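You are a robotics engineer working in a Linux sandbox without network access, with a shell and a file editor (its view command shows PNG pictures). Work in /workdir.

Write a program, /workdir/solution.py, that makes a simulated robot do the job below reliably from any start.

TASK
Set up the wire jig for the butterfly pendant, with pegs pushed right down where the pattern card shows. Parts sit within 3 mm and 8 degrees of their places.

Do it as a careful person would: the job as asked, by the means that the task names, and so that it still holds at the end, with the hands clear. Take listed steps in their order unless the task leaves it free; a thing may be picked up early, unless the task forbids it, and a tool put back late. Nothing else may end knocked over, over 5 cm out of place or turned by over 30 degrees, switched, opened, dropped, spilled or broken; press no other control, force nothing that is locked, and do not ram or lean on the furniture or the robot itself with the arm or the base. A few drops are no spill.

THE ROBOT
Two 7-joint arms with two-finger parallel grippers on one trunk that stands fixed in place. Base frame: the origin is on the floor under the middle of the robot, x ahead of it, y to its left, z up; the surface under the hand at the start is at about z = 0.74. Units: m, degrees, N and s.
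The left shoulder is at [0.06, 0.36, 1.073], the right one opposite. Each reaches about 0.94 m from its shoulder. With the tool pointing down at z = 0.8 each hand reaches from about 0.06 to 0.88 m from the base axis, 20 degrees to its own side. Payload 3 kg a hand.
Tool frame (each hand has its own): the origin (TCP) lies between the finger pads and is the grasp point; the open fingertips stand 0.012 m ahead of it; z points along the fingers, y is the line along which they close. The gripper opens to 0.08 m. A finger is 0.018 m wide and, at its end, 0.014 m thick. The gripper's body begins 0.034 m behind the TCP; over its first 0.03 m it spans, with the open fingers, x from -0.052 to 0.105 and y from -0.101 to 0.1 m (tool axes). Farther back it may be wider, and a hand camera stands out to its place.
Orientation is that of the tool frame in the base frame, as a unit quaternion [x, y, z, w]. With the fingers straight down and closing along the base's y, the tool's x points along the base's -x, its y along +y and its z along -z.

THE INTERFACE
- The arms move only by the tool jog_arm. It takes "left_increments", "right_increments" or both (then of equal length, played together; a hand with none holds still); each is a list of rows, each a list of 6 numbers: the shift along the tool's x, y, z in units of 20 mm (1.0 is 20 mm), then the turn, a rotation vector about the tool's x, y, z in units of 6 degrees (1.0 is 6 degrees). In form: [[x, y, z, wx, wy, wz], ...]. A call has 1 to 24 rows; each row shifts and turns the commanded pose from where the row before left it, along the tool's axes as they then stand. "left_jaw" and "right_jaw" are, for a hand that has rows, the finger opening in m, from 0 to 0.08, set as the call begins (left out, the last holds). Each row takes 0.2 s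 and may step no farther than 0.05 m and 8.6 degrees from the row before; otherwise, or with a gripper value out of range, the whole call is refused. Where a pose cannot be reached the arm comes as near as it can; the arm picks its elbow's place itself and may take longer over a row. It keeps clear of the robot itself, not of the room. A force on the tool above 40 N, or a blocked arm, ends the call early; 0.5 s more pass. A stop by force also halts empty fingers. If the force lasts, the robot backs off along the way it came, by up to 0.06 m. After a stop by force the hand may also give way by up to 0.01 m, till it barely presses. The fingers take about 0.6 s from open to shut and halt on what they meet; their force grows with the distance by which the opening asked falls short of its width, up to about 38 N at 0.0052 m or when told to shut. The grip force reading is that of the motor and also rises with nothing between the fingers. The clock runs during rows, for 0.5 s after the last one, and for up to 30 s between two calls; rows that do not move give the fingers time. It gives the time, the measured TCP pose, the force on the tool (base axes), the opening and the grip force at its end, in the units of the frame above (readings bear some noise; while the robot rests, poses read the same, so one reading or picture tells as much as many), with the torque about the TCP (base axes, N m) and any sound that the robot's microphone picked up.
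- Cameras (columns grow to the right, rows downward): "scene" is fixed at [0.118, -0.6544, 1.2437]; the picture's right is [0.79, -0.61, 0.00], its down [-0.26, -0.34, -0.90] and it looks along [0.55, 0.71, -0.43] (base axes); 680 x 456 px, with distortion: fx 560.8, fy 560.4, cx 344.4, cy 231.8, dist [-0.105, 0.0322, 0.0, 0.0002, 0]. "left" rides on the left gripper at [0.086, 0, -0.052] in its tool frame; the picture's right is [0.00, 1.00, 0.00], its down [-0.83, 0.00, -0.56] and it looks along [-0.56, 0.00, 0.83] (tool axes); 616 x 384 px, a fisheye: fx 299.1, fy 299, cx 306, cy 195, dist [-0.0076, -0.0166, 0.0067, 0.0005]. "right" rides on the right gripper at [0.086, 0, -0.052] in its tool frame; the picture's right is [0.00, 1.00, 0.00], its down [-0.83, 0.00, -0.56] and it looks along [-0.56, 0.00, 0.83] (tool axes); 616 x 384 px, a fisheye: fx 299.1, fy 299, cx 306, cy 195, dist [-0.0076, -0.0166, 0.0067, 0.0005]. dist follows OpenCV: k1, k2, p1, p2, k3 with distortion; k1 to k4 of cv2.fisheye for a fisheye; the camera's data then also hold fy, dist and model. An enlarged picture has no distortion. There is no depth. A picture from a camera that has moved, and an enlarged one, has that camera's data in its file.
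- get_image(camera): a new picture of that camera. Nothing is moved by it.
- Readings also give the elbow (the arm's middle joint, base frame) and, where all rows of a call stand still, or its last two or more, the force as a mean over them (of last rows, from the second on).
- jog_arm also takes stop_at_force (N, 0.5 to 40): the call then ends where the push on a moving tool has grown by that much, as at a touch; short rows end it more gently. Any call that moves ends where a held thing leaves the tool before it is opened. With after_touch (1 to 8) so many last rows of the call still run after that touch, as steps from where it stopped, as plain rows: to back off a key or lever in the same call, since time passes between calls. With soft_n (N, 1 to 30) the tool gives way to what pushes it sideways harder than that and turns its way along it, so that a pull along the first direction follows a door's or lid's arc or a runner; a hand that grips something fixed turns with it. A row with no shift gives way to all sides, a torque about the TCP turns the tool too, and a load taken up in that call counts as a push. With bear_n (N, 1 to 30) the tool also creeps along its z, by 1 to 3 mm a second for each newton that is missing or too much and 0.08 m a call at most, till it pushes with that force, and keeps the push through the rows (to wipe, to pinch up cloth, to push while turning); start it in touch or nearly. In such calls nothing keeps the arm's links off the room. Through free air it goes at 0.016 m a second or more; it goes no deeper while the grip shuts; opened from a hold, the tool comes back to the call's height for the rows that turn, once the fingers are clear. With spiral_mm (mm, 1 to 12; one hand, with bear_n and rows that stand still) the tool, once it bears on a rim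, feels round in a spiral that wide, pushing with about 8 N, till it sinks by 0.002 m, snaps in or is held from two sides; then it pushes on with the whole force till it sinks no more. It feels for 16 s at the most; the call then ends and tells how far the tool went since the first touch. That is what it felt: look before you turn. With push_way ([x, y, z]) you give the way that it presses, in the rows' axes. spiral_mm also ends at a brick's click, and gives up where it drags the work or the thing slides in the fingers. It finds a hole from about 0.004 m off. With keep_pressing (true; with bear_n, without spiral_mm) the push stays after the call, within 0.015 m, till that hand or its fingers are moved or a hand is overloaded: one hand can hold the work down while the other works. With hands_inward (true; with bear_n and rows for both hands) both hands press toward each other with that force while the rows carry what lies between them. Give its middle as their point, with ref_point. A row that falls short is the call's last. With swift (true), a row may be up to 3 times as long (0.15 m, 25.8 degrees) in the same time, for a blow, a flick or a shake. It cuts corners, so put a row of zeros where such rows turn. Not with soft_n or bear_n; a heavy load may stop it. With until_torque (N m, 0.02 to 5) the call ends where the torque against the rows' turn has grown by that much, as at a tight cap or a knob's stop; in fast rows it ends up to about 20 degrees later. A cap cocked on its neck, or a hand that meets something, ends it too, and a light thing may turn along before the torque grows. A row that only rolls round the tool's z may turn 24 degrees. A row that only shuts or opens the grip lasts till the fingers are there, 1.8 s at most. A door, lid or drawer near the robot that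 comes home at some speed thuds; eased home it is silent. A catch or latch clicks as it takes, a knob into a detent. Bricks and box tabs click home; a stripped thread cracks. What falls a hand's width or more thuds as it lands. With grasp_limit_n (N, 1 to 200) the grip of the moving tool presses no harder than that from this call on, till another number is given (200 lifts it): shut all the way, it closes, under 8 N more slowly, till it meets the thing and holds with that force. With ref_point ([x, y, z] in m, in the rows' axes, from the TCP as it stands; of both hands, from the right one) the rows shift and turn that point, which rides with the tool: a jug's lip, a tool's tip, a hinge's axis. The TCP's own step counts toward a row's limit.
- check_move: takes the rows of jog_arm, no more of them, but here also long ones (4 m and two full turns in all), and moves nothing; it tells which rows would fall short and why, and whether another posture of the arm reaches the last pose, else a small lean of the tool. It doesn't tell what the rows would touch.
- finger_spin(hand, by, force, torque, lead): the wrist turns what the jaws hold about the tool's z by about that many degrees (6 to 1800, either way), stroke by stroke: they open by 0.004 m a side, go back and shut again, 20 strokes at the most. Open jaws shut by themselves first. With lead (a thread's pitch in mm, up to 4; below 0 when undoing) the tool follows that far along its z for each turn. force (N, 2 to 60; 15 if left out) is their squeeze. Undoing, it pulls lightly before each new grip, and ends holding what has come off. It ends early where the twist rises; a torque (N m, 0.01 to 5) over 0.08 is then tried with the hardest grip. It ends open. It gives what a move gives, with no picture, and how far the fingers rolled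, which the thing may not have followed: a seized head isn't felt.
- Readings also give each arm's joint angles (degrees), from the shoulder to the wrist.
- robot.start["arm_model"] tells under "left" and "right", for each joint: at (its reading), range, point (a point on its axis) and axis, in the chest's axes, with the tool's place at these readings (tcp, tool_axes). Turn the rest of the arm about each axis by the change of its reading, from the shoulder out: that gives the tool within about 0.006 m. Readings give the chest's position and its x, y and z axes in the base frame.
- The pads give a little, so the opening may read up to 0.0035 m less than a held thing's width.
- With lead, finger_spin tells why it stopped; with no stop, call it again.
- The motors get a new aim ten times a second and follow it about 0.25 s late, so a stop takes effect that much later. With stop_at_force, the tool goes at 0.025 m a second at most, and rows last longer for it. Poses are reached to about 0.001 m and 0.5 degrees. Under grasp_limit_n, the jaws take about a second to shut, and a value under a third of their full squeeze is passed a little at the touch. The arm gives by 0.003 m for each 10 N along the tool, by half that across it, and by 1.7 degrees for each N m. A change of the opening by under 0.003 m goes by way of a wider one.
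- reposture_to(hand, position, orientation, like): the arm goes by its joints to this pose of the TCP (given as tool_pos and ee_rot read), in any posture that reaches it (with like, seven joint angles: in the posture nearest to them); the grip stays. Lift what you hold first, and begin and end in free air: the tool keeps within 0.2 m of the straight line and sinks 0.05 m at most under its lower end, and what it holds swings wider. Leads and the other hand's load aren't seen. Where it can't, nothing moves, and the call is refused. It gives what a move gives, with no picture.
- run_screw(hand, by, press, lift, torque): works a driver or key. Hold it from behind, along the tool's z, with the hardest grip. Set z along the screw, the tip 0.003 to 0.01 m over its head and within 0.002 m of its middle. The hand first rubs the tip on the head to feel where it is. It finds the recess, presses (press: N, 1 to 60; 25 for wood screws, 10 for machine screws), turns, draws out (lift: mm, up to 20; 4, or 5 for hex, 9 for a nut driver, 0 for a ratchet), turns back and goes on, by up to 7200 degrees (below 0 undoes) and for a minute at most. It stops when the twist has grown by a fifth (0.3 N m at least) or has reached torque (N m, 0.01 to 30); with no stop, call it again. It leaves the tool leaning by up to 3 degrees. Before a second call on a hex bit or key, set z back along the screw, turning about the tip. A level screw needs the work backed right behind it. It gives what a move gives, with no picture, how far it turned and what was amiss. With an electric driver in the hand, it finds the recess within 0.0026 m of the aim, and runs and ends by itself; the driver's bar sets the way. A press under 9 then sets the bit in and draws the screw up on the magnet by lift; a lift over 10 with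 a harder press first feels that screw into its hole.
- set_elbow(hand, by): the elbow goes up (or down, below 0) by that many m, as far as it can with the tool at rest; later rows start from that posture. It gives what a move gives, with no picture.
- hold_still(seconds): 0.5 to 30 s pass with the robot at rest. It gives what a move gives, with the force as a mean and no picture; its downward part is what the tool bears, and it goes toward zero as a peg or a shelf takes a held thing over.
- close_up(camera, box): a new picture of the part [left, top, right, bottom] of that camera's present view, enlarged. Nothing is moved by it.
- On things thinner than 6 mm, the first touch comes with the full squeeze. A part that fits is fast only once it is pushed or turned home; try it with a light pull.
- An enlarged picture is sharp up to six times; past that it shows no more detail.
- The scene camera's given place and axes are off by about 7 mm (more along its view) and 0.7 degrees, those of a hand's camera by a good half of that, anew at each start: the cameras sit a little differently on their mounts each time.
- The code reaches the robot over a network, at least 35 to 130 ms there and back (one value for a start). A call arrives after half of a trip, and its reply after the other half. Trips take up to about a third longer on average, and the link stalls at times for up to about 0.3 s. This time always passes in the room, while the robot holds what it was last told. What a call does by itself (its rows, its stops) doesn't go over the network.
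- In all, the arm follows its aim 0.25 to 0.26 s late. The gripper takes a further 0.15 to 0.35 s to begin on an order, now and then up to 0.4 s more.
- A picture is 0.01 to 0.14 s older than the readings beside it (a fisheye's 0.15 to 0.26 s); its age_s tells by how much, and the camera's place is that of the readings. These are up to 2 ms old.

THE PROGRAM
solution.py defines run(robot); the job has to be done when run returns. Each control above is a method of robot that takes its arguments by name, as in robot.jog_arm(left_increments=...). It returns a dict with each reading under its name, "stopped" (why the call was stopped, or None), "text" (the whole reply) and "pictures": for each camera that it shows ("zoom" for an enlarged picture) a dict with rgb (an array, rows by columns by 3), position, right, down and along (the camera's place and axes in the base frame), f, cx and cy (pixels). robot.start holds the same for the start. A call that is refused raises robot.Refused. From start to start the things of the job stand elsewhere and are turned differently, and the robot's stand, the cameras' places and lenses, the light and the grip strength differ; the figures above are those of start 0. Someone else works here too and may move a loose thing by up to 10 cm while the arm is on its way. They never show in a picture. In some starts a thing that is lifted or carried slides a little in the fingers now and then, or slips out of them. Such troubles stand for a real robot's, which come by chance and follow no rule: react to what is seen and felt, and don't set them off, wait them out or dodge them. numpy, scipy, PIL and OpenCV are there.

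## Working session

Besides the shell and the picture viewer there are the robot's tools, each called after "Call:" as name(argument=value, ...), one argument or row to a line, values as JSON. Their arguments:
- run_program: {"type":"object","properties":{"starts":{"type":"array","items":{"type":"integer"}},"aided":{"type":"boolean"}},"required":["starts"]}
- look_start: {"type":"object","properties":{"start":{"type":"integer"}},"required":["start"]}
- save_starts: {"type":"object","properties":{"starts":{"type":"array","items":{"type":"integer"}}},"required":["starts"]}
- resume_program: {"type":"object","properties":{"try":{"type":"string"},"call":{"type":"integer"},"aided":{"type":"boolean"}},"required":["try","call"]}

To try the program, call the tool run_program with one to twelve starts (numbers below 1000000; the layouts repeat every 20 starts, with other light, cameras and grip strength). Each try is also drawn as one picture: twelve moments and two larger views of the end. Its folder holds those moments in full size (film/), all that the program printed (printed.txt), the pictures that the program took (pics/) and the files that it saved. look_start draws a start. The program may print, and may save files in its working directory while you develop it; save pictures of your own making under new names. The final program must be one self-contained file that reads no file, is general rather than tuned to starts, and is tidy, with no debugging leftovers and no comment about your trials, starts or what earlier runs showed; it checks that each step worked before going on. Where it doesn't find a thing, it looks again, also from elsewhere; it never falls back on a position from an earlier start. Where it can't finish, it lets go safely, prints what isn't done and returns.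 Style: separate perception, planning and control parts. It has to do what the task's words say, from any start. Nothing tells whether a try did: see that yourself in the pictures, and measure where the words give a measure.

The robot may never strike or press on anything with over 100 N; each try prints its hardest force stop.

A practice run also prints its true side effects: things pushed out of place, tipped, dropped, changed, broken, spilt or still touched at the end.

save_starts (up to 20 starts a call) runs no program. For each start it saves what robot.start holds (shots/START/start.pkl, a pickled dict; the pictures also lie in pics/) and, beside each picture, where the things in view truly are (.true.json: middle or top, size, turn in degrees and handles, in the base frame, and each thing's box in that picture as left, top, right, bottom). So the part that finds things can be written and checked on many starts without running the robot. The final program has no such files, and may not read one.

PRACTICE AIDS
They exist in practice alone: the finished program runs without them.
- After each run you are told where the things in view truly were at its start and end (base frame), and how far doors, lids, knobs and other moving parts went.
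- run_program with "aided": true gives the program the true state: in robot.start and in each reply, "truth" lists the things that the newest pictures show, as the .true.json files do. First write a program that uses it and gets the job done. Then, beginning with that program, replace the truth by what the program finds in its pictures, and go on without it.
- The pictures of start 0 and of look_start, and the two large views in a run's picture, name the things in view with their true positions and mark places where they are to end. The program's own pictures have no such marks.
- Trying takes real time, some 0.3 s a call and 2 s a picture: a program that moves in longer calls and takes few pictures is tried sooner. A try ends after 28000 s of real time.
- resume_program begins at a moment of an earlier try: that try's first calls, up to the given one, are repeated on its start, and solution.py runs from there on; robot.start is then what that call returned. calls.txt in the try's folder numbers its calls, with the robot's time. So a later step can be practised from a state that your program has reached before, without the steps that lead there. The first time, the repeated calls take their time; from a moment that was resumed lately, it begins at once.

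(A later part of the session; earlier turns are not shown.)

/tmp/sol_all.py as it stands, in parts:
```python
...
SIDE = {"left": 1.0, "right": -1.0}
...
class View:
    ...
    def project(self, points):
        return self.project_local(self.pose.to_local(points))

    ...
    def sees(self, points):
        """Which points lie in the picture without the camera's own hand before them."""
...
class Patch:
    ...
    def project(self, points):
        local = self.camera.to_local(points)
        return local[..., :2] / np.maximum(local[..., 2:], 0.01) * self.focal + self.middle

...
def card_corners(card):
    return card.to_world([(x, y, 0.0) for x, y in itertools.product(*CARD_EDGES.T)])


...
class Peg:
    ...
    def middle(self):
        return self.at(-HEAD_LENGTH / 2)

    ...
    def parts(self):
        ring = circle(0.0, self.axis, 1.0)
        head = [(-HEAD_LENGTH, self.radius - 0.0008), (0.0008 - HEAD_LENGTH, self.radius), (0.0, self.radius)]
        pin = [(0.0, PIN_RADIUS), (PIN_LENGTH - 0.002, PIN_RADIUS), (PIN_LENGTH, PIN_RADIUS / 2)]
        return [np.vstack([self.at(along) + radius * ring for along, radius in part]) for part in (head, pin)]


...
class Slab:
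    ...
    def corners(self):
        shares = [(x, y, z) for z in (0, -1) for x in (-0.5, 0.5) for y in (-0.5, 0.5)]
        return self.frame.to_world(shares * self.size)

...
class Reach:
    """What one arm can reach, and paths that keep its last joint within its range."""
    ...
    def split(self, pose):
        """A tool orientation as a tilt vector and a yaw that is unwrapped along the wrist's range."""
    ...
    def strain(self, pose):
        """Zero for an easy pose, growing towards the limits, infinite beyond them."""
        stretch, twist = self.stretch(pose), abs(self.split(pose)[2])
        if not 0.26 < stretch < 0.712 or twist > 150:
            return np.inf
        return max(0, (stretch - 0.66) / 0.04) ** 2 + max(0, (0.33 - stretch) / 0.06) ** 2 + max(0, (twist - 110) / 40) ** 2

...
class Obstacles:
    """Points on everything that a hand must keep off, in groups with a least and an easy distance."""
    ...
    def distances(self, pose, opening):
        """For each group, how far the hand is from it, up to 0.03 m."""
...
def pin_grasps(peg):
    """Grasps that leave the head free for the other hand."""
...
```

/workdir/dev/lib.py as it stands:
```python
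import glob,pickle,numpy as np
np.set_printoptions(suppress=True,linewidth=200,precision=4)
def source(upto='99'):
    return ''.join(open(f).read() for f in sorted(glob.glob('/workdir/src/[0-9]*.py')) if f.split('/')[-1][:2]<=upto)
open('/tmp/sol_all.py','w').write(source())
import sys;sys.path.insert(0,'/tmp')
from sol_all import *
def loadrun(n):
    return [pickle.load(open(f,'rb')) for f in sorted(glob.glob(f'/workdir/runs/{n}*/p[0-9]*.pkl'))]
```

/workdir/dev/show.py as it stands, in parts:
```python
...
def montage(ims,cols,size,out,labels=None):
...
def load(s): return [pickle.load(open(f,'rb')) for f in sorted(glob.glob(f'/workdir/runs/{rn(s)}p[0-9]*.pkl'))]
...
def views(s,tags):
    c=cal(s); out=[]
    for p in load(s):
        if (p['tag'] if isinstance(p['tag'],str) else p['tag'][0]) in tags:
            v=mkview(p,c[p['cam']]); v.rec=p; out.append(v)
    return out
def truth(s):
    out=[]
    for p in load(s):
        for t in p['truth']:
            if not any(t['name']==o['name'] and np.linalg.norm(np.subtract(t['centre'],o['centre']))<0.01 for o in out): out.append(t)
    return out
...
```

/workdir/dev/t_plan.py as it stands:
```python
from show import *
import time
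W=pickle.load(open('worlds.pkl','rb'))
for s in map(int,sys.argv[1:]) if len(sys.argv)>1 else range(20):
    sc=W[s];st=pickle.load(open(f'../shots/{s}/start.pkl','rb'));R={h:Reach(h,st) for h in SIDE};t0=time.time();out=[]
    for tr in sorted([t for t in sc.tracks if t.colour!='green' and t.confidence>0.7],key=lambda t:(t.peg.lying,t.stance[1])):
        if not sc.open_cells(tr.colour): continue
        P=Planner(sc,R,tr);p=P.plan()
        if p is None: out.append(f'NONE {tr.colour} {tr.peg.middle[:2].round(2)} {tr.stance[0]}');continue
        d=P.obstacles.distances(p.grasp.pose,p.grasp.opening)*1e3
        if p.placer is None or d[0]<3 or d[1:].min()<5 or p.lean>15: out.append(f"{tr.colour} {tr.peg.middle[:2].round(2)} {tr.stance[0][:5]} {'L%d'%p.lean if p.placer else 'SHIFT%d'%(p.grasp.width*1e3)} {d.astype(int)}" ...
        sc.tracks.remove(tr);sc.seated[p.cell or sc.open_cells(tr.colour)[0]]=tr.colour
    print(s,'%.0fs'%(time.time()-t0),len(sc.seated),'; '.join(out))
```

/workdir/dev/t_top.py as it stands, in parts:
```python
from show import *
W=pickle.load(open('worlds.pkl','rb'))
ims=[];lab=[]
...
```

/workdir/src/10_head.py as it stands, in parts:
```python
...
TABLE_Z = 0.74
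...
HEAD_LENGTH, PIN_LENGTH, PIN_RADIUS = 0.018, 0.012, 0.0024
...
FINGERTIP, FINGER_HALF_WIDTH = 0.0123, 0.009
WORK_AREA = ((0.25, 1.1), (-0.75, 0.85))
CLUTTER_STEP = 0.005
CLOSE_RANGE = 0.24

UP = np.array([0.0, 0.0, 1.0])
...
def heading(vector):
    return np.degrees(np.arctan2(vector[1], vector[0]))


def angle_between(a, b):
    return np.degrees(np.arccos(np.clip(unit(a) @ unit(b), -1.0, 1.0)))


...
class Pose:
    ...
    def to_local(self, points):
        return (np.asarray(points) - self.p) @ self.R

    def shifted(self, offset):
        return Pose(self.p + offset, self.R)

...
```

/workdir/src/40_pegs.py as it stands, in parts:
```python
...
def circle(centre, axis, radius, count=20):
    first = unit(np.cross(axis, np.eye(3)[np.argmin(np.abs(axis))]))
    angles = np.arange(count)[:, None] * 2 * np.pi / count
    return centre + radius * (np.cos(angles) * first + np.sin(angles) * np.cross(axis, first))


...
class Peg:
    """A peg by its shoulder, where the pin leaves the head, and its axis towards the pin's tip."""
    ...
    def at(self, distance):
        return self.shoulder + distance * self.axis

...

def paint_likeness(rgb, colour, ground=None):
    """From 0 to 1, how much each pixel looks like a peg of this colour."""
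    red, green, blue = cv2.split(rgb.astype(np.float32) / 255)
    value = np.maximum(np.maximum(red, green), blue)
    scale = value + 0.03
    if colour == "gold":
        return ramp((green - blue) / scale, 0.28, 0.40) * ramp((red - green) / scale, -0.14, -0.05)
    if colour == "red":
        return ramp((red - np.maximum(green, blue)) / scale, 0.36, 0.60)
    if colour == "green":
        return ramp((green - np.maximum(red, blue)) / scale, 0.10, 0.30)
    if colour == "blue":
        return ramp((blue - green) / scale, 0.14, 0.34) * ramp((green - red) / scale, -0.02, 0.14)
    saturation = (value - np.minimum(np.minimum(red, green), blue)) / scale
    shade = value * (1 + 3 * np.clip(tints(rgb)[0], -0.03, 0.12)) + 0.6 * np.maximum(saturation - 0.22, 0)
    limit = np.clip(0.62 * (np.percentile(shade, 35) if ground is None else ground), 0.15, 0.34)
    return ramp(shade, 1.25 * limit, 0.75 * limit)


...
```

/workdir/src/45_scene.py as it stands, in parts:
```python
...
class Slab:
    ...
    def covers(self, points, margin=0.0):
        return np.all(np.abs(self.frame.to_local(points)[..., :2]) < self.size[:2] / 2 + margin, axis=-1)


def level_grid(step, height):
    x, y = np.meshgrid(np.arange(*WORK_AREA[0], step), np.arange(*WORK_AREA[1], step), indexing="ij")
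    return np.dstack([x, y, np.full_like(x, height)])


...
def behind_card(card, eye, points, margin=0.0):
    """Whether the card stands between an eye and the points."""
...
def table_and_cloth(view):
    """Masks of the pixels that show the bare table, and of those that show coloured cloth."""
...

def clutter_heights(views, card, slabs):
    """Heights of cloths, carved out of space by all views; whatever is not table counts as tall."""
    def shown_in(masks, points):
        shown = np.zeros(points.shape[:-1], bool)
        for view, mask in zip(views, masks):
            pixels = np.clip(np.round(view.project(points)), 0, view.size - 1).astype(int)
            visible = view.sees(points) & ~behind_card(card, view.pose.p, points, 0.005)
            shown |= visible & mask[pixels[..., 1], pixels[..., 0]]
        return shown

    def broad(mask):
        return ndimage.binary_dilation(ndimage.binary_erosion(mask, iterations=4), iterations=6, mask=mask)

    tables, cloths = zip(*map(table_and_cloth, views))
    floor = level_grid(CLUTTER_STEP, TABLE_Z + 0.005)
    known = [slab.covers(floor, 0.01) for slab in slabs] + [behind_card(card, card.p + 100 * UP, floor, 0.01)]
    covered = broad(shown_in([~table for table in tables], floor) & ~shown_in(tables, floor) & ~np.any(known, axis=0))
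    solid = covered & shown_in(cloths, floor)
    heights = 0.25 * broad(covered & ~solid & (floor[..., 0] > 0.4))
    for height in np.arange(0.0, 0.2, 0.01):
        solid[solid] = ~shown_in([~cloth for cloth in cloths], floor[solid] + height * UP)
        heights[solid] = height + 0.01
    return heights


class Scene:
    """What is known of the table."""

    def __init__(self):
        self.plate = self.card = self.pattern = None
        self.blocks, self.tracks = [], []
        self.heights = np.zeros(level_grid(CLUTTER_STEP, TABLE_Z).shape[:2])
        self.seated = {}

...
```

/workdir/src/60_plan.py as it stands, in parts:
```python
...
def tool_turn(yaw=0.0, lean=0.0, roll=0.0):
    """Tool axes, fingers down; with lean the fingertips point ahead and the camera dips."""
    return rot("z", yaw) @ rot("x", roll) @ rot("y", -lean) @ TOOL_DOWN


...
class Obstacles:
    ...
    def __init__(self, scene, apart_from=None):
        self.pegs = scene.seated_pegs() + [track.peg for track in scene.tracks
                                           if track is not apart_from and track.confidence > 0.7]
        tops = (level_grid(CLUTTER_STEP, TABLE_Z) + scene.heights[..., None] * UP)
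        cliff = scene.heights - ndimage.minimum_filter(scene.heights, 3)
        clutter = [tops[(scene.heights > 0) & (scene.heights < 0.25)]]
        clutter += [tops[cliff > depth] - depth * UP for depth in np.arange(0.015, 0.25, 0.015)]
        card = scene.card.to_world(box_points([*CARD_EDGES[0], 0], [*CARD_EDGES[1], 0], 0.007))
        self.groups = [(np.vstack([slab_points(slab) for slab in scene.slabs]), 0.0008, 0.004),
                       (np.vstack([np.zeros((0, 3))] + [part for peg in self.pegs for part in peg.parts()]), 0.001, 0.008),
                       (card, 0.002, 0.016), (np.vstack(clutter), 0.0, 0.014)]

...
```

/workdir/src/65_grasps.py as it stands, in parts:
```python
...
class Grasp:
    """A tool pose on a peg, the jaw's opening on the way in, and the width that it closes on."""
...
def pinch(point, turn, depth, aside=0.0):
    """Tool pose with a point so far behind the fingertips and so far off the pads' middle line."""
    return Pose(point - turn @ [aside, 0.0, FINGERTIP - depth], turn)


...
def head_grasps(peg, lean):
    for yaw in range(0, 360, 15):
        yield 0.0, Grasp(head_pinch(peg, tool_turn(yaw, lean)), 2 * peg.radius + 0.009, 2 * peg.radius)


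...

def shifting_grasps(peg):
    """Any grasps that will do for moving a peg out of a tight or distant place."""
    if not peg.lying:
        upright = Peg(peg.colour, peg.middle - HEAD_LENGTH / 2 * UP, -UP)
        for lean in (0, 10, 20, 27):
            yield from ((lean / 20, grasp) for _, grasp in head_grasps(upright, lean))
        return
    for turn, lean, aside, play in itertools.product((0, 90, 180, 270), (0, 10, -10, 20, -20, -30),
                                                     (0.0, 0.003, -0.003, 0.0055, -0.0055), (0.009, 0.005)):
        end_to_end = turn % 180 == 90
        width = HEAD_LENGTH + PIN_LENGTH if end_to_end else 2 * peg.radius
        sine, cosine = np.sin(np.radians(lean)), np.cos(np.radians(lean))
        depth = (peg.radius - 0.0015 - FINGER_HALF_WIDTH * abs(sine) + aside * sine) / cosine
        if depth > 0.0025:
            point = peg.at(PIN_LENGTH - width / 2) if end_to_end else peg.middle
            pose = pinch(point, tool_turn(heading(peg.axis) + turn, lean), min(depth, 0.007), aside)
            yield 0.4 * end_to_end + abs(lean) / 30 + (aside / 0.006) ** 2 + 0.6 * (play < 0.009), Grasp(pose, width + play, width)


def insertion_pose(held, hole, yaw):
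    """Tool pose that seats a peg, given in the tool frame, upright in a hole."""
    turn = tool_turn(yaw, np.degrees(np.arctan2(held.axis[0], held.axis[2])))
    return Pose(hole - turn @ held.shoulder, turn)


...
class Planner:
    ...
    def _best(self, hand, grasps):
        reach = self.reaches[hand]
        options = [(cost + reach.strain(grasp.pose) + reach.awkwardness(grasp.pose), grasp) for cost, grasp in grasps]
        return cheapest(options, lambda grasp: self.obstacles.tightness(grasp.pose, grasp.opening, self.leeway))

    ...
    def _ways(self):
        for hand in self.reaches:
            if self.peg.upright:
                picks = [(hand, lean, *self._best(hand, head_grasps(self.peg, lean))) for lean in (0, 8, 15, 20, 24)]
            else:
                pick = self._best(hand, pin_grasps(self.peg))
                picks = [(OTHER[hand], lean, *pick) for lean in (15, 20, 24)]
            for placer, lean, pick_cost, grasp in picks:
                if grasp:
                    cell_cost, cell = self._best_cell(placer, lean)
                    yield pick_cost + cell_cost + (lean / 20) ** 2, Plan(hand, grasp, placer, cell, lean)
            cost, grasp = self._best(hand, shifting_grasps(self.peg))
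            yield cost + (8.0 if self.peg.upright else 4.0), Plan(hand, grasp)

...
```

Call:
run_program(
  starts=[11],
  aided=true,
)

```text
start 11: the program ran to its end; ended at 164 s after 58 calls; force stops 0; side effects: none; picture: runs/010_start11/film.png
truly, at the start (base frame, m): wire jig plate middle [0.555, 0.08, 0.748], turned -172.0 degrees; blue jig peg middle [0.651, 0.474, 0.755], turned -113.0 degrees; gold jig peg middle [0.556, 0.307, 0.755], turned -174.0 degrees; red jig peg middle [0.66, 0.292, 0.761], turned 91.0 degrees; black jig peg middle [0.786, 0.369, 0.746], turned 58.0 degrees; black jig peg middle [0.753, 0.106, 0.746], turned -76.0 degrees; black jig peg middle [0.507, -0.179, 0.746], turned -150.0 degrees; red jig peg middle [0.635, -0.068, 0.755], turned -168.0 degrees; blue jig peg middle [0.67, -0.19, 0.761], turned 90.0 degrees; red jig peg middle [0.67, -0.238, 0.761], turned 90.0 degrees; black jig peg middle [0.773, -0.148, 0.746], turned 85.0 degrees; gold jig peg middle [0.746, -0.287, 0.755], turned 129.0 degrees; green jig peg middle [0.622, -0.142, 0.761], turned 90.0 degrees; dark peg block middle [0.67, -0.19, 0.749], turned -90.0 degrees; green jig peg middle [0.613, 0.243, 0.761], turned 91.0 degrees; green jig peg middle [0.661, 0.244, 0.761], turned 91.0 degrees
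truly, at the end (base frame, m): wire jig plate middle [0.555, 0.08, 0.748], turned -172.0 degrees; blue jig peg middle [0.651, 0.474, 0.755], turned -113.0 degrees; gold jig peg middle [0.556, 0.307, 0.755], turned -174.0 degrees; red jig peg middle [0.66, 0.292, 0.761], turned 91.0 degrees; black jig peg middle [0.786, 0.369, 0.746], turned 58.0 degrees; black jig peg middle [0.753, 0.106, 0.746], turned -76.0 degrees; black jig peg middle [0.507, -0.179, 0.746], turned -150.0 degrees; red jig peg middle [0.635, -0.068, 0.755], turned -168.0 degrees; blue jig peg middle [0.67, -0.19, 0.761], turned 90.0 degrees; red jig peg middle [0.67, -0.238, 0.761], turned 90.0 degrees; black jig peg middle [0.773, -0.148, 0.746], turned 85.0 degrees; gold jig peg middle [0.746, -0.287, 0.755], turned 129.0 degrees; green jig peg middle [0.613, 0.243, 0.761], turned 91.0 degrees; pale peg block middle [0.66, 0.292, 0.749], turned -89.0 degrees; green jig peg middle [0.661, 0.244, 0.761], turned 91.0 degrees; green jig peg middle [0.622, -0.142, 0.761], turned 90.0 degrees
left 0.805 0.42 h=0.009 stopped in row 14 (l [-0.3  0.   1.9]
left 0.82 0.42 h=0.019 stopped in row 14 (l [-0.5  0.   2.4]
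left 0.84 0.42 h=0.025 stopped in row 13 (l [ 0.  -0.1  2.9]
left 0.86 0.42 h=0.027 stopped in row 13 (l [-0.5 -0.3  1.7]
left 0.82 0.38 h=0.021 stopped in row 14 (l [ 0.2 -0.1  2.3]
left 0.835 0.38 h=0.023 stopped in row 14 (l [0.5 0.3 2.4]
left 0.85 0.38 h=0.024 stopped in row 13 (l [-0.1  0.2  2.6]
left 0.835 0.35 h=0.026 stopped in row 13 (l [-0.5 -0.6  0.8]
left 0.85 0.35 h=0.017 stopped in row 14 (l [-0.3  0.   1.9]
left 0.82 0.46 h=0.007 None [-0.4  0.4  1.3]
right 0.8 -0.26 h=0.008 None [ 0.7 -0.1 -0.5]
right 0.815 -0.26 h=0.012 stopped in row 14 (r [-0.3  0.   1.8]
right 0.83 -0.26 h=0.020 stopped in row 14 (r [ 0.1 -0.4  0.2]
right 0.85 -0.26 h=0.037 stopped in row 12 (r [-0.7 -0.3 -0.1]
right 0.815 -0.225 h=0.008 None [0.8 0.5 0.5]
right 0.835 -0.225 h=0.020 stopped in row 14 (r [-0.8 -0.1 -0.4]
right 0.815 -0.29 h=0.013 stopped in row 14 (r [ 0.4 -0.7  1.5]
right 0.835 -0.31 h=0.015 stopped in row 14 (r [ 0.1 -0.6  1.7]
```

```bash
cd /workdir && python - <<'EOF'
s=open('src/45_scene.py').read()
a=s.index('def clutter_heights');b=s.index('class Scene')
s=s[:a]+'''def clutter_heights(views, card, slabs):
    """Heights over the work area: a cloth rises as a heap from its rim, and the table's surroundings count as tall."""
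    def broad(mask):
        return ndimage.binary_dilation(ndimage.binary_erosion(mask, iterations=4), iterations=7, mask=mask)

    floor = level_grid(CLUTTER_STEP, TABLE_Z + 0.005)
    seen, table, cloth = np.zeros((3, *floor.shape[:2]), bool)
    for view in views:
        pixels = np.clip(np.round(view.project(floor)), 0, view.size - 1).astype(int)
        visible = view.sees(floor) & ~behind_card(card, view.pose.p, floor, 0.005)
        visible &= np.linalg.norm((floor - view.pose.p)[..., :2], axis=-1) < 0.45
        shows_table, shows_cloth = (mask[pixels[..., 1], pixels[..., 0]] for mask in table_and_cloth(view))
        seen, table, cloth = seen | visible, table | visible & shows_table, cloth | visible & shows_cloth
    known = [slab.covers(floor, 0.01) for slab in slabs] + [behind_card(card, card.p + 100 * UP, floor, 0.01)]
    covered = seen & ~table & ~np.any(known, axis=0)
    heaps = ndimage.binary_fill_holes(broad(covered & cloth))
    inward = CLUTTER_STEP * ndimage.distance_transform_edt(heaps)
    return np.minimum(inward + 10 * inward ** 2, 0.13) + TALL * broad(covered & ~heaps & (floor[..., 0] > 0.4))


'''+s[b:]
open('src/45_scene.py','w').write(s)
s=open('src/10_head.py').read().replace("CLUTTER_STEP = 0.005\n","CLUTTER_STEP = 0.005\nTALL = 0.25\n");open('src/10_head.py','w').write(s)
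s=open('src/60_plan.py').read().replace("scene.heights < 0.25","scene.heights < TALL").replace("np.arange(0.015, 0.25, 0.015)","np.arange(0.015, TALL, 0.015)");open('src/60_plan.py','w').write(s)
s=open('src/40_pegs.py').read().replace('''

def paint_likeness''','''
    def surface(self):
        head = [circle(self.at(along), self.axis, self.radius) for along in np.linspace(-HEAD_LENGTH, 0, 10)]
        pin = [circle(self.at(along), self.axis, PIN_RADIUS, 8) for along in np.linspace(0, PIN_LENGTH - 0.002, 8)]
        return np.vstack([*head, *pin, circle(self.at(PIN_LENGTH), self.axis, PIN_RADIUS / 2, 8)])


def paint_likeness''');open('src/40_pegs.py','w').write(s)
s=open('src/65_grasps.py').read()
a=s.index('def shifting_grasps');b=s.index('def insertion_pose')
s=s[:a]+'''def squeeze(surface, pose):
    """(cost, centred pose, width) of closing the pads on a thing given by points on its surface."""
    local = pose.to_local(surface)
    local = local[(np.abs(local[:, 0]) < FINGER_HALF_WIDTH + 0.001) & (local[:, 2] < FINGERTIP + 0.001)]
    if len(local) < 2:
        return np.inf, pose, 0.0
    low, high = local[:, 1].min(), local[:, 1].max()
    contacts = np.array([local[np.abs(local[:, 1] - face) < 0.0004].mean(axis=0) for face in (low, high)])
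    skew = angle_between(contacts[1] - contacts[0], np.array([0.0, 1.0, 0.0]))
    inset = min(FINGER_HALF_WIDTH - np.abs(contacts[:, 0]).max(), FINGERTIP - contacts[:, 2].max())
    cost = (skew / 20) ** 2 + (max(0.005 - inset, 0) / 0.0025) ** 2 if skew < 30 and inset > 0.0018 else np.inf
    return cost, pose.shifted(pose.R[:, 1] * (low + high) / 2), high - low


def shifting_grasps(peg):
    """Any grasps that will do for moving a peg out of a tight or distant place."""
    if not peg.lying:
        upright = Peg(peg.colour, peg.middle - HEAD_LENGTH / 2 * UP, -UP)
        for lean in (0, 10, 20, 27):
            yield from ((lean / 20, grasp) for _, grasp in head_grasps(upright, lean))
        return
    surface = peg.surface()
    for turn, lean in itertools.product(range(0, 360, 10), (0, 10, -10, 18, -20, -30)):
        axes = tool_turn(heading(peg.axis) + turn, lean)
        sine, cosine = np.sin(np.radians(lean)), np.cos(np.radians(lean))
        for aside in np.arange(-0.008, 0.0081, 0.002):
            depth = min((peg.radius - 0.0015 - FINGER_HALF_WIDTH * abs(sine) + aside * sine) / cosine, 0.007)
            cost, pose, width = squeeze(surface, pinch(peg.middle, axes, depth, aside))
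            yield cost + abs(lean) / 30, Grasp(pose, width + 0.009, width)
            yield cost + abs(lean) / 30 + 0.6, Grasp(pose, width + 0.005, width)


'''+s[b:]
s=s.replace('''        for hand in self.reaches:
            if self.peg.upright''','''        shifting = [option for option in shifting_grasps(self.peg) if option[0] < np.inf]
        for hand in self.reaches:
            if self.peg.upright''').replace("self._best(hand, shifting_grasps(self.peg))","self._best(hand, shifting)")
open('src/65_grasps.py','w').write(s)
EOF
cd dev; python t_scene.py >/dev/null; python t_plan.py
```

```text
0 3s 11 black [0.71 0.17] lying SHIFT13 [26 28 12 30]
1 2s 11 black [0.74 0.02] lying SHIFT30 [24  8 20 30]
2 2s 10 
3 4s 11 gold [0.81 0.25] on it L24 [ 7 18  8  7]
4 3s 10 black [0.83 0.14] lying SHIFT30 [ 1  6  3 30]; black [ 0.79 -0.14] lying SHIFT30 [ 4 11 13 30]; gold [ 0.88 -0.26] lying SHIFT29 [11 30 10  1]
5 5s 9 NONE black [0.82 0.33] lying; NONE black [ 0.77 -0.12] lying
6 3s 11 black [0.75 0.25] lying SHIFT30 [ 3  7  8 30]
7 2s 11 
8 3s 11 black [0.72 0.45] lying L15 [ 1 30 30 10]; black [0.74 0.21] lying SHIFT13 [19 11 14 30]; black [ 0.78 -0.08] lying SHIFT13 [10 30 23 30]
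9 4s 11 black [0.78 0.32] lying SHIFT30 [30 30  5 20]; black [0.75 0.24] lying SHIFT30 [12  6 14 30]; black [ 0.54 -0.26] lying L15 [ 2 16 30 30]
10 5s 10 black [0.8  0.22] lying SHIFT30 [15 30  5  8]; NONE black [0.76 0.18] lying
11 4s 11 black [0.79 0.37] lying SHIFT30 [27 30 16 12]; black [0.75 0.1 ] lying SHIFT13 [30 27 16 30]; black [ 0.78 -0.15] lying L15 [ 1 26  3 30]
12 2s 11 black [0.77 0.39] lying L15 [30 30 25  3]; black [0.76 0.11] lying SHIFT30 [30 30 11 30]
13 4s 11 black [0.79 0.37] lying SHIFT21 [22 30 15  6]
14 2s 11 black [0.77 0.18] lying SHIFT30 [ 6  6 16 30]
15 2s 11 
16 4s 10 black [0.79 0.25] lying SHIFT21 [ 5  5 13 30]; black [ 0.78 -0.04] lying SHIFT30 [ 2 30 30 30]; black [ 0.67 -0.22] lying SHIFT30 [ 2 30 30 30]
17 2s 11 black [ 0.76 -0.21] lying L15 [ 1 28 30 30]
18 2s 10 black [ 0.8  -0.01] lying SHIFT30 [15 30 30 30]
19 3s 10 gold [ 0.83 -0.18] lying SHIFT32 [ 5 30 17  7]; black [ 0.79 -0.05] lying SHIFT13 [ 6 30 14 30]
```

```bash
cd /workdir/dev && cat > t_tight.py <<'EOF'
from show import *
W=pickle.load(open('worlds.pkl','rb'));ims=[]
for s,x,y in eval(sys.argv[1]):
    sc=W[s];st=pickle.load(open(f'../shots/{s}/start.pkl','rb'));R={h:Reach(h,st) for h in SIDE}
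    tr=min(sc.tracks,key=lambda t:np.linalg.norm(t.peg.middle[:2]-[x,y]));O=Obstacles(sc,tr);h='left' if y>0 else 'right';L=[]
    print(s,tr.peg.at(-.003),heading(tr.peg.axis),min(truth(s),key=lambda t:np.linalg.norm(np.subtract(t['centre'][:2],[x,y])))['centre'])
    for c,g in list(shifting_grasps(tr.peg))+list(pin_grasps(tr.peg)):
        if c<np.inf and R[h].strain(g.pose)<np.inf:
            d=O.distances(g.pose,g.opening);L.append((d[[0,2,3]].min(),c,d,g))
    for m,c,d,g in sorted(L,key=lambda l:-l[0])[:3]: print('  c%.1f'%c,(d*1e3).round(1),'yaw %.0f'%R[h].split(g.pose)[1],'lean %.0f'%np.degrees(-np.arcsin(g.pose.R[2,0])),'w %.0f'%(g.width*1e3),g.pose.to_local(tr.peg.middle)*1e3)
    v=min(views(s,['peg']),key=lambda v:np.linalg.norm(np.subtract(v.rec['tag'][1]['centre'][:2],[x,y])));im=v.rgb.copy()
    for q in [card_corners(sc.card)[[0,1,3,2]]]+[b.corners()[[0,1,3,2]] for b in sc.blocks]: cv2.polylines(im,[v.project(q).round().astype(np.int32)],True,(255,0,255),1)
    for q in tr.peg.parts(): cv2.polylines(im,[cv2.convexHull(v.project(q).round().astype(np.int32))],True,(0,255,0),1)
    ims.append(im)
montage(ims,3,500,'v1.png')
EOF
python t_tight.py "[(5,.82,.33),(5,.77,-.12),(10,.76,.18)]"
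```

```text
5 [0.8146 0.3396 0.7465] 119.99999999999999 [0.816, 0.339, 0.746]
  c2.8 [26.6 30.   7.1 -0.7] yaw -90 lean 10 w 20 [ 0.     -0.      8.8098]
  c3.4 [26.8 30.   7.1 -0.7] yaw -90 lean 10 w 20 [ 0.     -0.      8.8098]
  c1.2 [30.  30.  -0.8  5.8] yaw 40 lean -10 w 31 [ 8.     -5.4487 10.2204]
5 [ 0.7661 -0.1185  0.7465] 84.0 [0.767, -0.119, 0.746]
  c1.3 [ 6.3  7.7  0.5 30. ] yaw 4 lean 10 w 31 [-2.     -5.4487  9.1625]
  c1.9 [ 6.5  7.7 -0.1 30. ] yaw 4 lean 10 w 31 [-2.     -5.4487  9.1625]
  c2.8 [ 1.2 -7.9 -0.4  5.8] yaw 24 lean 18 w 30 [ 8.     -3.8712  7.3676]
10 [0.7549 0.1816 0.7465] -167.99999999999997 [0.757, 0.183, 0.746]
  c3.4 [ 1.1  8.9  1.4 30. ] yaw -18 lean 10 w 20 [-0.     -0.      8.8098]
  c2.8 [ 0.5  8.9  1.4 30. ] yaw -18 lean 10 w 20 [-0.     -0.      8.8098]
  c2.8 [ 1.  13.1  0.1 24.6] yaw -28 lean 10 w 22 [ 4.     -0.      8.1045]
```

View /workdir/dev/v1.png

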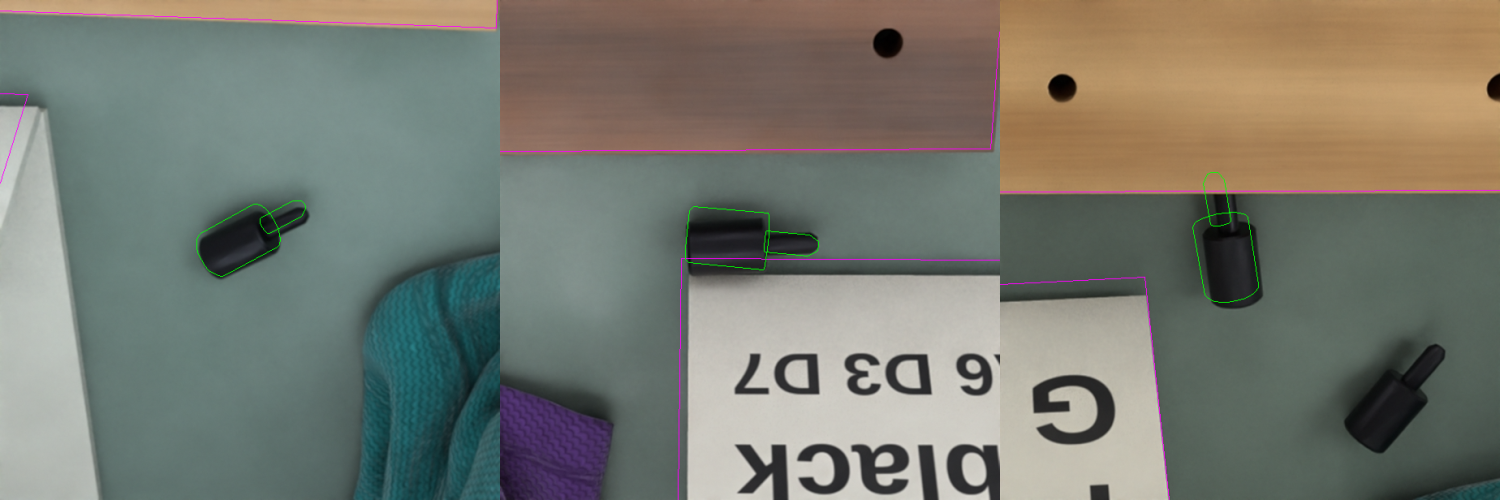

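```bash
cd /workdir && ls . src dev runs && wc -l src/* && cat src/10_head.py src/20_camera.py
```

```text
.:
dev
pics
runs
shots
solution.py
src
start0

dev:
base0.py
base1.py
cal.pkl
cal.py
geo.py
lib.py
m.py
mont.py
rec.py
scenes_a.png
scenes_b.png
show.py
survey.py
survey.txt
t_cal.py
t_cal2.py
t_card.py
t_card0.py
t_col.py
t_dbg.py
t_plan.py
t_reach.py
t_scene.py
t_tight.py
t_top.py
v1.png
v2.png
worlds.pkl

runs:
002_start1
003_start0
004_start11
005_start11
006_start11
007_start11
008_start0
008_start1
008_start2
008_start3
008_start4
008_start5
008_start6
008_start7
008_start8
008_start9
009_start10
009_start11
009_start12
009_start13
009_start14
009_start15
009_start16
009_start17
009_start18
009_start19
010_start11

src:
10_head.py
20_camera.py
30_plate.py
35_card.py
40_pegs.py
45_scene.py
60_plan.py
65_grasps.py
70_control.py
   86 src/10_head.py
  160 src/20_camera.py
  188 src/30_plate.py
   54 src/35_card.py
  208 src/40_pegs.py
  159 src/45_scene.py
  160 src/60_plan.py
  152 src/65_grasps.py
   63 src/70_control.py
 1230 total
"""Set up a wire jig: read the pattern card and push the pegs into the plate."""
import functools
import itertools
from dataclasses import dataclass, field

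import cv2
import numpy as np
from scipy import ndimage
from scipy.optimize import least_squares, minimize
from scipy.spatial import cKDTree
from scipy.spatial.transform import Rotation

# Dimensions of the kit, in metres.
TABLE_Z = 0.74
PITCH = 0.018
COLUMNS, ROWS = 9, 7
PLATE_SIZE = np.array([0.200, 0.164, 0.016])
BLOCK_SIZE = np.array([0.144, 0.144, 0.018])
HOLE_RADIUS = 0.0026
CARD_PITCH, CARD_SLOPE, CARD_GRID_HEIGHT = 0.0297, 60.0, 0.112
CARD_EDGES = np.array([[-0.168, -0.122], [0.252, 0.178]])
HEAD_LENGTH, PIN_LENGTH, PIN_RADIUS = 0.018, 0.012, 0.0024
HEAD_RADIUS = {"gold": 0.012, "blue": 0.0095, "green": 0.0085, "red": 0.008, "black": 0.0065}

FINGERTIP, FINGER_HALF_WIDTH = 0.0123, 0.009

WORK_AREA = ((0.25, 1.1), (-0.75, 0.85))
CLUTTER_STEP = 0.005
TALL = 0.25
CLOSE_RANGE = 0.24

UP = np.array([0.0, 0.0, 1.0])
TOOL_DOWN = np.diag([-1.0, 1.0, -1.0])
SIDE = {"left": 1.0, "right": -1.0}
OTHER = {"left": "right", "right": "left"}


def rot(axis, degrees):
    return Rotation.from_euler(axis, degrees, degrees=True).as_matrix()


def unit(vector):
    return vector / np.linalg.norm(vector, axis=-1, keepdims=True)


def wrap(degrees):
    return (degrees + 180.0) % 360.0 - 180.0


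def heading(vector):
    return np.degrees(np.arctan2(vector[1], vector[0]))


def angle_between(a, b):
    return np.degrees(np.arccos(np.clip(unit(a) @ unit(b), -1.0, 1.0)))


@dataclass
class Pose:
    """A rigid frame: origin p, and axes as the columns of R."""
    p: np.ndarray
    R: np.ndarray

    def __matmul__(self, other):
        return Pose(self.p + self.R @ other.p, self.R @ other.R)

    def inverse(self):
        return Pose(-self.R.T @ self.p, self.R.T)

    def to_world(self, points):
        return np.asarray(points) @ self.R.T + self.p

    def to_local(self, points):
        return (np.asarray(points) - self.p) @ self.R

    def shifted(self, offset):
        return Pose(self.p + offset, self.R)

    @staticmethod
    def from_vector(vector):
        return Pose(np.array(vector[:3], float), Rotation.from_rotvec(vector[3:6]).as_matrix())


CAMERA_MOUNT = Pose(np.array([0.086, 0.0, -0.052]), rot("y", -34.3) @ rot("z", 90))


# ----------------------------------------------------------------------------
# Perception: cameras
# ----------------------------------------------------------------------------

class View:
    """A hand camera's picture together with the model of that camera."""

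    def __init__(self, picture, tool, opening, correction=None):
        self.tool, self.opening = tool, opening
        self.rgb = np.ascontiguousarray(picture["rgb"], dtype=np.uint8)
        self.size = np.array(self.rgb.shape[1::-1])
        self.focal = np.array([picture["f"], picture.get("fy", picture["f"])], float)
        self.centre = np.array([picture["cx"], picture["cy"]], float)
        self.model = picture.get("model")
        self.dist = picture.get("dist")
        axes = np.column_stack([picture["right"], picture["down"], picture["along"]])
        self.stated = Pose(np.array(picture["position"], float), Rotation.from_matrix(axes).as_matrix())
        self.pose = self.stated if correction is None else self.stated @ correction

    def _bend(self, angle):
        """Distance from the optical centre, in focal lengths, of a ray at this angle."""
        k = self.dist
        if self.model == "fisheye":
            a2 = angle ** 2
            return angle * (1 + a2 * (k[0] + a2 * (k[1] + a2 * (k[2] + a2 * k[3]))))
        return np.tan(np.minimum(angle, 1.5))

    def project_local(self, local):
        across = np.maximum(np.hypot(local[..., 0], local[..., 1]), 1e-12)
        scale = self._bend(np.arctan2(across, local[..., 2])) / across
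        return local[..., :2] * scale[..., None] * self.focal + self.centre

    def project(self, points):
        return self.project_local(self.pose.to_local(points))

    def rays(self, pixels):
        flat = (np.asarray(pixels, float) - self.centre) / self.focal
        radius = np.maximum(np.linalg.norm(flat, axis=-1, keepdims=True), 1e-12)
        angles = np.linspace(0.0, 1.4, 1400)
        angle = np.interp(radius, self._bend(angles), angles)
        return np.concatenate([flat / radius * np.sin(angle), np.cos(angle)], axis=-1) @ self.pose.R.T

    def on_level(self, pixels, height):
        """Where the rays of these pixels meet a level plane."""
        rays = self.rays(pixels)
        return self.pose.p + rays * (height - self.pose.p[2]) / np.minimum(rays[..., 2:], -1e-3)

    def contains(self, pixels, margin=0):
        return np.all((pixels >= margin) & (pixels <= self.size - 1 - margin), axis=-1)

    def sees(self, points):
        """Which points lie in the picture without the camera's own hand before them."""
        local = self.pose.to_local(points)
        seen = self.contains(self.project_local(local), 1) & (unit(local)[..., 2] > 0.53)
        eye, points = self.tool.to_local(self.pose.p), self.tool.to_local(points)
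        for x, reach, inner in ((0.011, 0.014, self.opening / 2 - 0.002), (-0.011, 0.014, self.opening / 2 - 0.002),
                                (0.022, -0.028, -1.0)):
            share = (eye[0] - x) / np.maximum(eye[0] - points[..., :1], 1e-6)
            crossing = eye + share * (points - eye)
            across = np.abs(crossing[..., 1])
            outer = self.opening / 2 + 0.022 + 1.5 * (0.014 - crossing[..., 2])
            seen &= (crossing[..., 2] > reach) | (across < inner) | (across > outer)
        return seen

    def rectified(self, frame, half_size, step):
        """The picture as seen square-on in the x-y plane of a frame, with y running up."""
        xs = np.arange(-half_size[0], half_size[0] + step / 2, step)
        ys = np.arange(half_size[1], -half_size[1] - step / 2, -step)
        x, y = np.meshgrid(xs, ys)
        points = frame.to_world(np.dstack([x, y, np.zeros_like(x)]))
        return sample(self.rgb, self.project(points)), points


def sample(image, pixels):
    """Image values at sub-pixel places, given as a 2-D array of pixel pairs."""
    pixels = np.clip(pixels, -1e4, 1e4).astype(np.float32)
    return cv2.remap(image, pixels, None, cv2.INTER_LINEAR, borderMode=cv2.BORDER_REPLICATE)


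def grey_of(rgb):
    return rgb.astype(np.float32).mean(axis=-1)


def ramp(values, zero, one):
    return np.clip((values - zero) / (one - zero), 0.0, 1.0)


def tints(rgb):
    """How green and how warm each pixel is, whatever its brightness."""
    red, green, blue = np.moveaxis(rgb.astype(np.float32) + 3.0, -1, 0)
    mean = (red + green + blue) / 3
    return (green - (red + blue) / 2) / mean, (red - blue) / mean


class Patch:
    """The surroundings of a point in a view, redrawn square-on for matching outlines."""

    def __init__(self, view, point, half_size, step):
        along = unit(point - view.pose.p)
        right = unit(np.cross(view.pose.R[:, 1], along))
        self.camera = Pose(view.pose.p, np.column_stack([right, np.cross(along, right), along]))
        self.rgb, self.points = view.rectified(Pose(point, self.camera.R * [1, -1, -1]), (half_size, half_size), step)
        self.focal = np.linalg.norm(point - view.pose.p) / step
        self.middle = half_size / step
        self.seen = view.sees(self.points)
        self.weight = None

    def weigh(self, likeness):
        """Pixels count for or against an outline by their likeness to the thing sought."""
        self.weight = ((2 * likeness - 1) * self.seen).astype(np.float32)
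        return self

    def project(self, points):
        local = self.camera.to_local(points)
        return local[..., :2] / np.maximum(local[..., 2:], 0.01) * self.focal + self.middle

    def on_level(self, pixel, height):
        ray = self.camera.R @ np.append(np.subtract(pixel, self.middle), self.focal)
        return self.camera.p + ray * (height - self.camera.p[2]) / ray[2]

    def cover(self, parts):
        """Mask of the pixels covered by convex parts, each given by its corner points."""
        mask = np.zeros(self.seen.shape, np.uint8)
        for pixels in map(self.project, parts):
            pixels -= 0.4 * np.sign(pixels - pixels.mean(axis=0))
            cv2.fillConvexPoly(mask, cv2.convexHull(np.round(pixels * 16).astype(np.int32)), 1, cv2.LINE_8, 4)
        return mask

    def score(self, parts):
        mask = self.cover(parts)
        return cv2.mean(self.weight, mask)[0] * cv2.countNonZero(mask)

    def best_shift(self, parts, reach):
        """The best score, and the shift in pixels that gives it, as the outline slides about."""
        outline = self.cover(parts)[reach:-reach, reach:-reach].astype(np.float32)
        _, score, _, place = cv2.minMaxLoc(cv2.matchTemplate(self.weight, outline, cv2.TM_CCORR))
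        return score, np.subtract(place, reach)

    def agreement(self, parts, rim):
        """From -1 to 1: the outline is filled, and a rim of so many pixels round it is empty."""
        mask = self.cover(parts)
        grown = [cv2.dilate(mask, np.ones((2 * size + 1,) * 2, np.uint8)) for size in (rim // 2, rim // 2 + rim)]
        inside = self.weight[cv2.erode(mask, np.ones((rim - 1,) * 2, np.uint8)) > 0]
        around = self.weight[grown[1] > grown[0]]
        if np.count_nonzero(inside) < 0.35 * inside.size + 1:
            return 0.0
        return (inside.sum() - 2 * np.maximum(around, 0).sum()) / np.count_nonzero(inside)


def best_near(score, start, steps):
    """Parameters near a start that give the highest score."""
    start, steps = np.asarray(start, float), np.asarray(steps, float)
    simplex = np.vstack([np.zeros(len(start)), np.eye(len(start))])
    for scale in (1.0, -0.4):
        found = minimize(lambda x: -score(start + x * steps), simplex[0], method="Nelder-Mead",
                         options={"initial_simplex": scale * simplex, "xatol": 0.03, "fatol": np.inf, "maxfev": 250})
        start = start + found.x * steps
    return start
```

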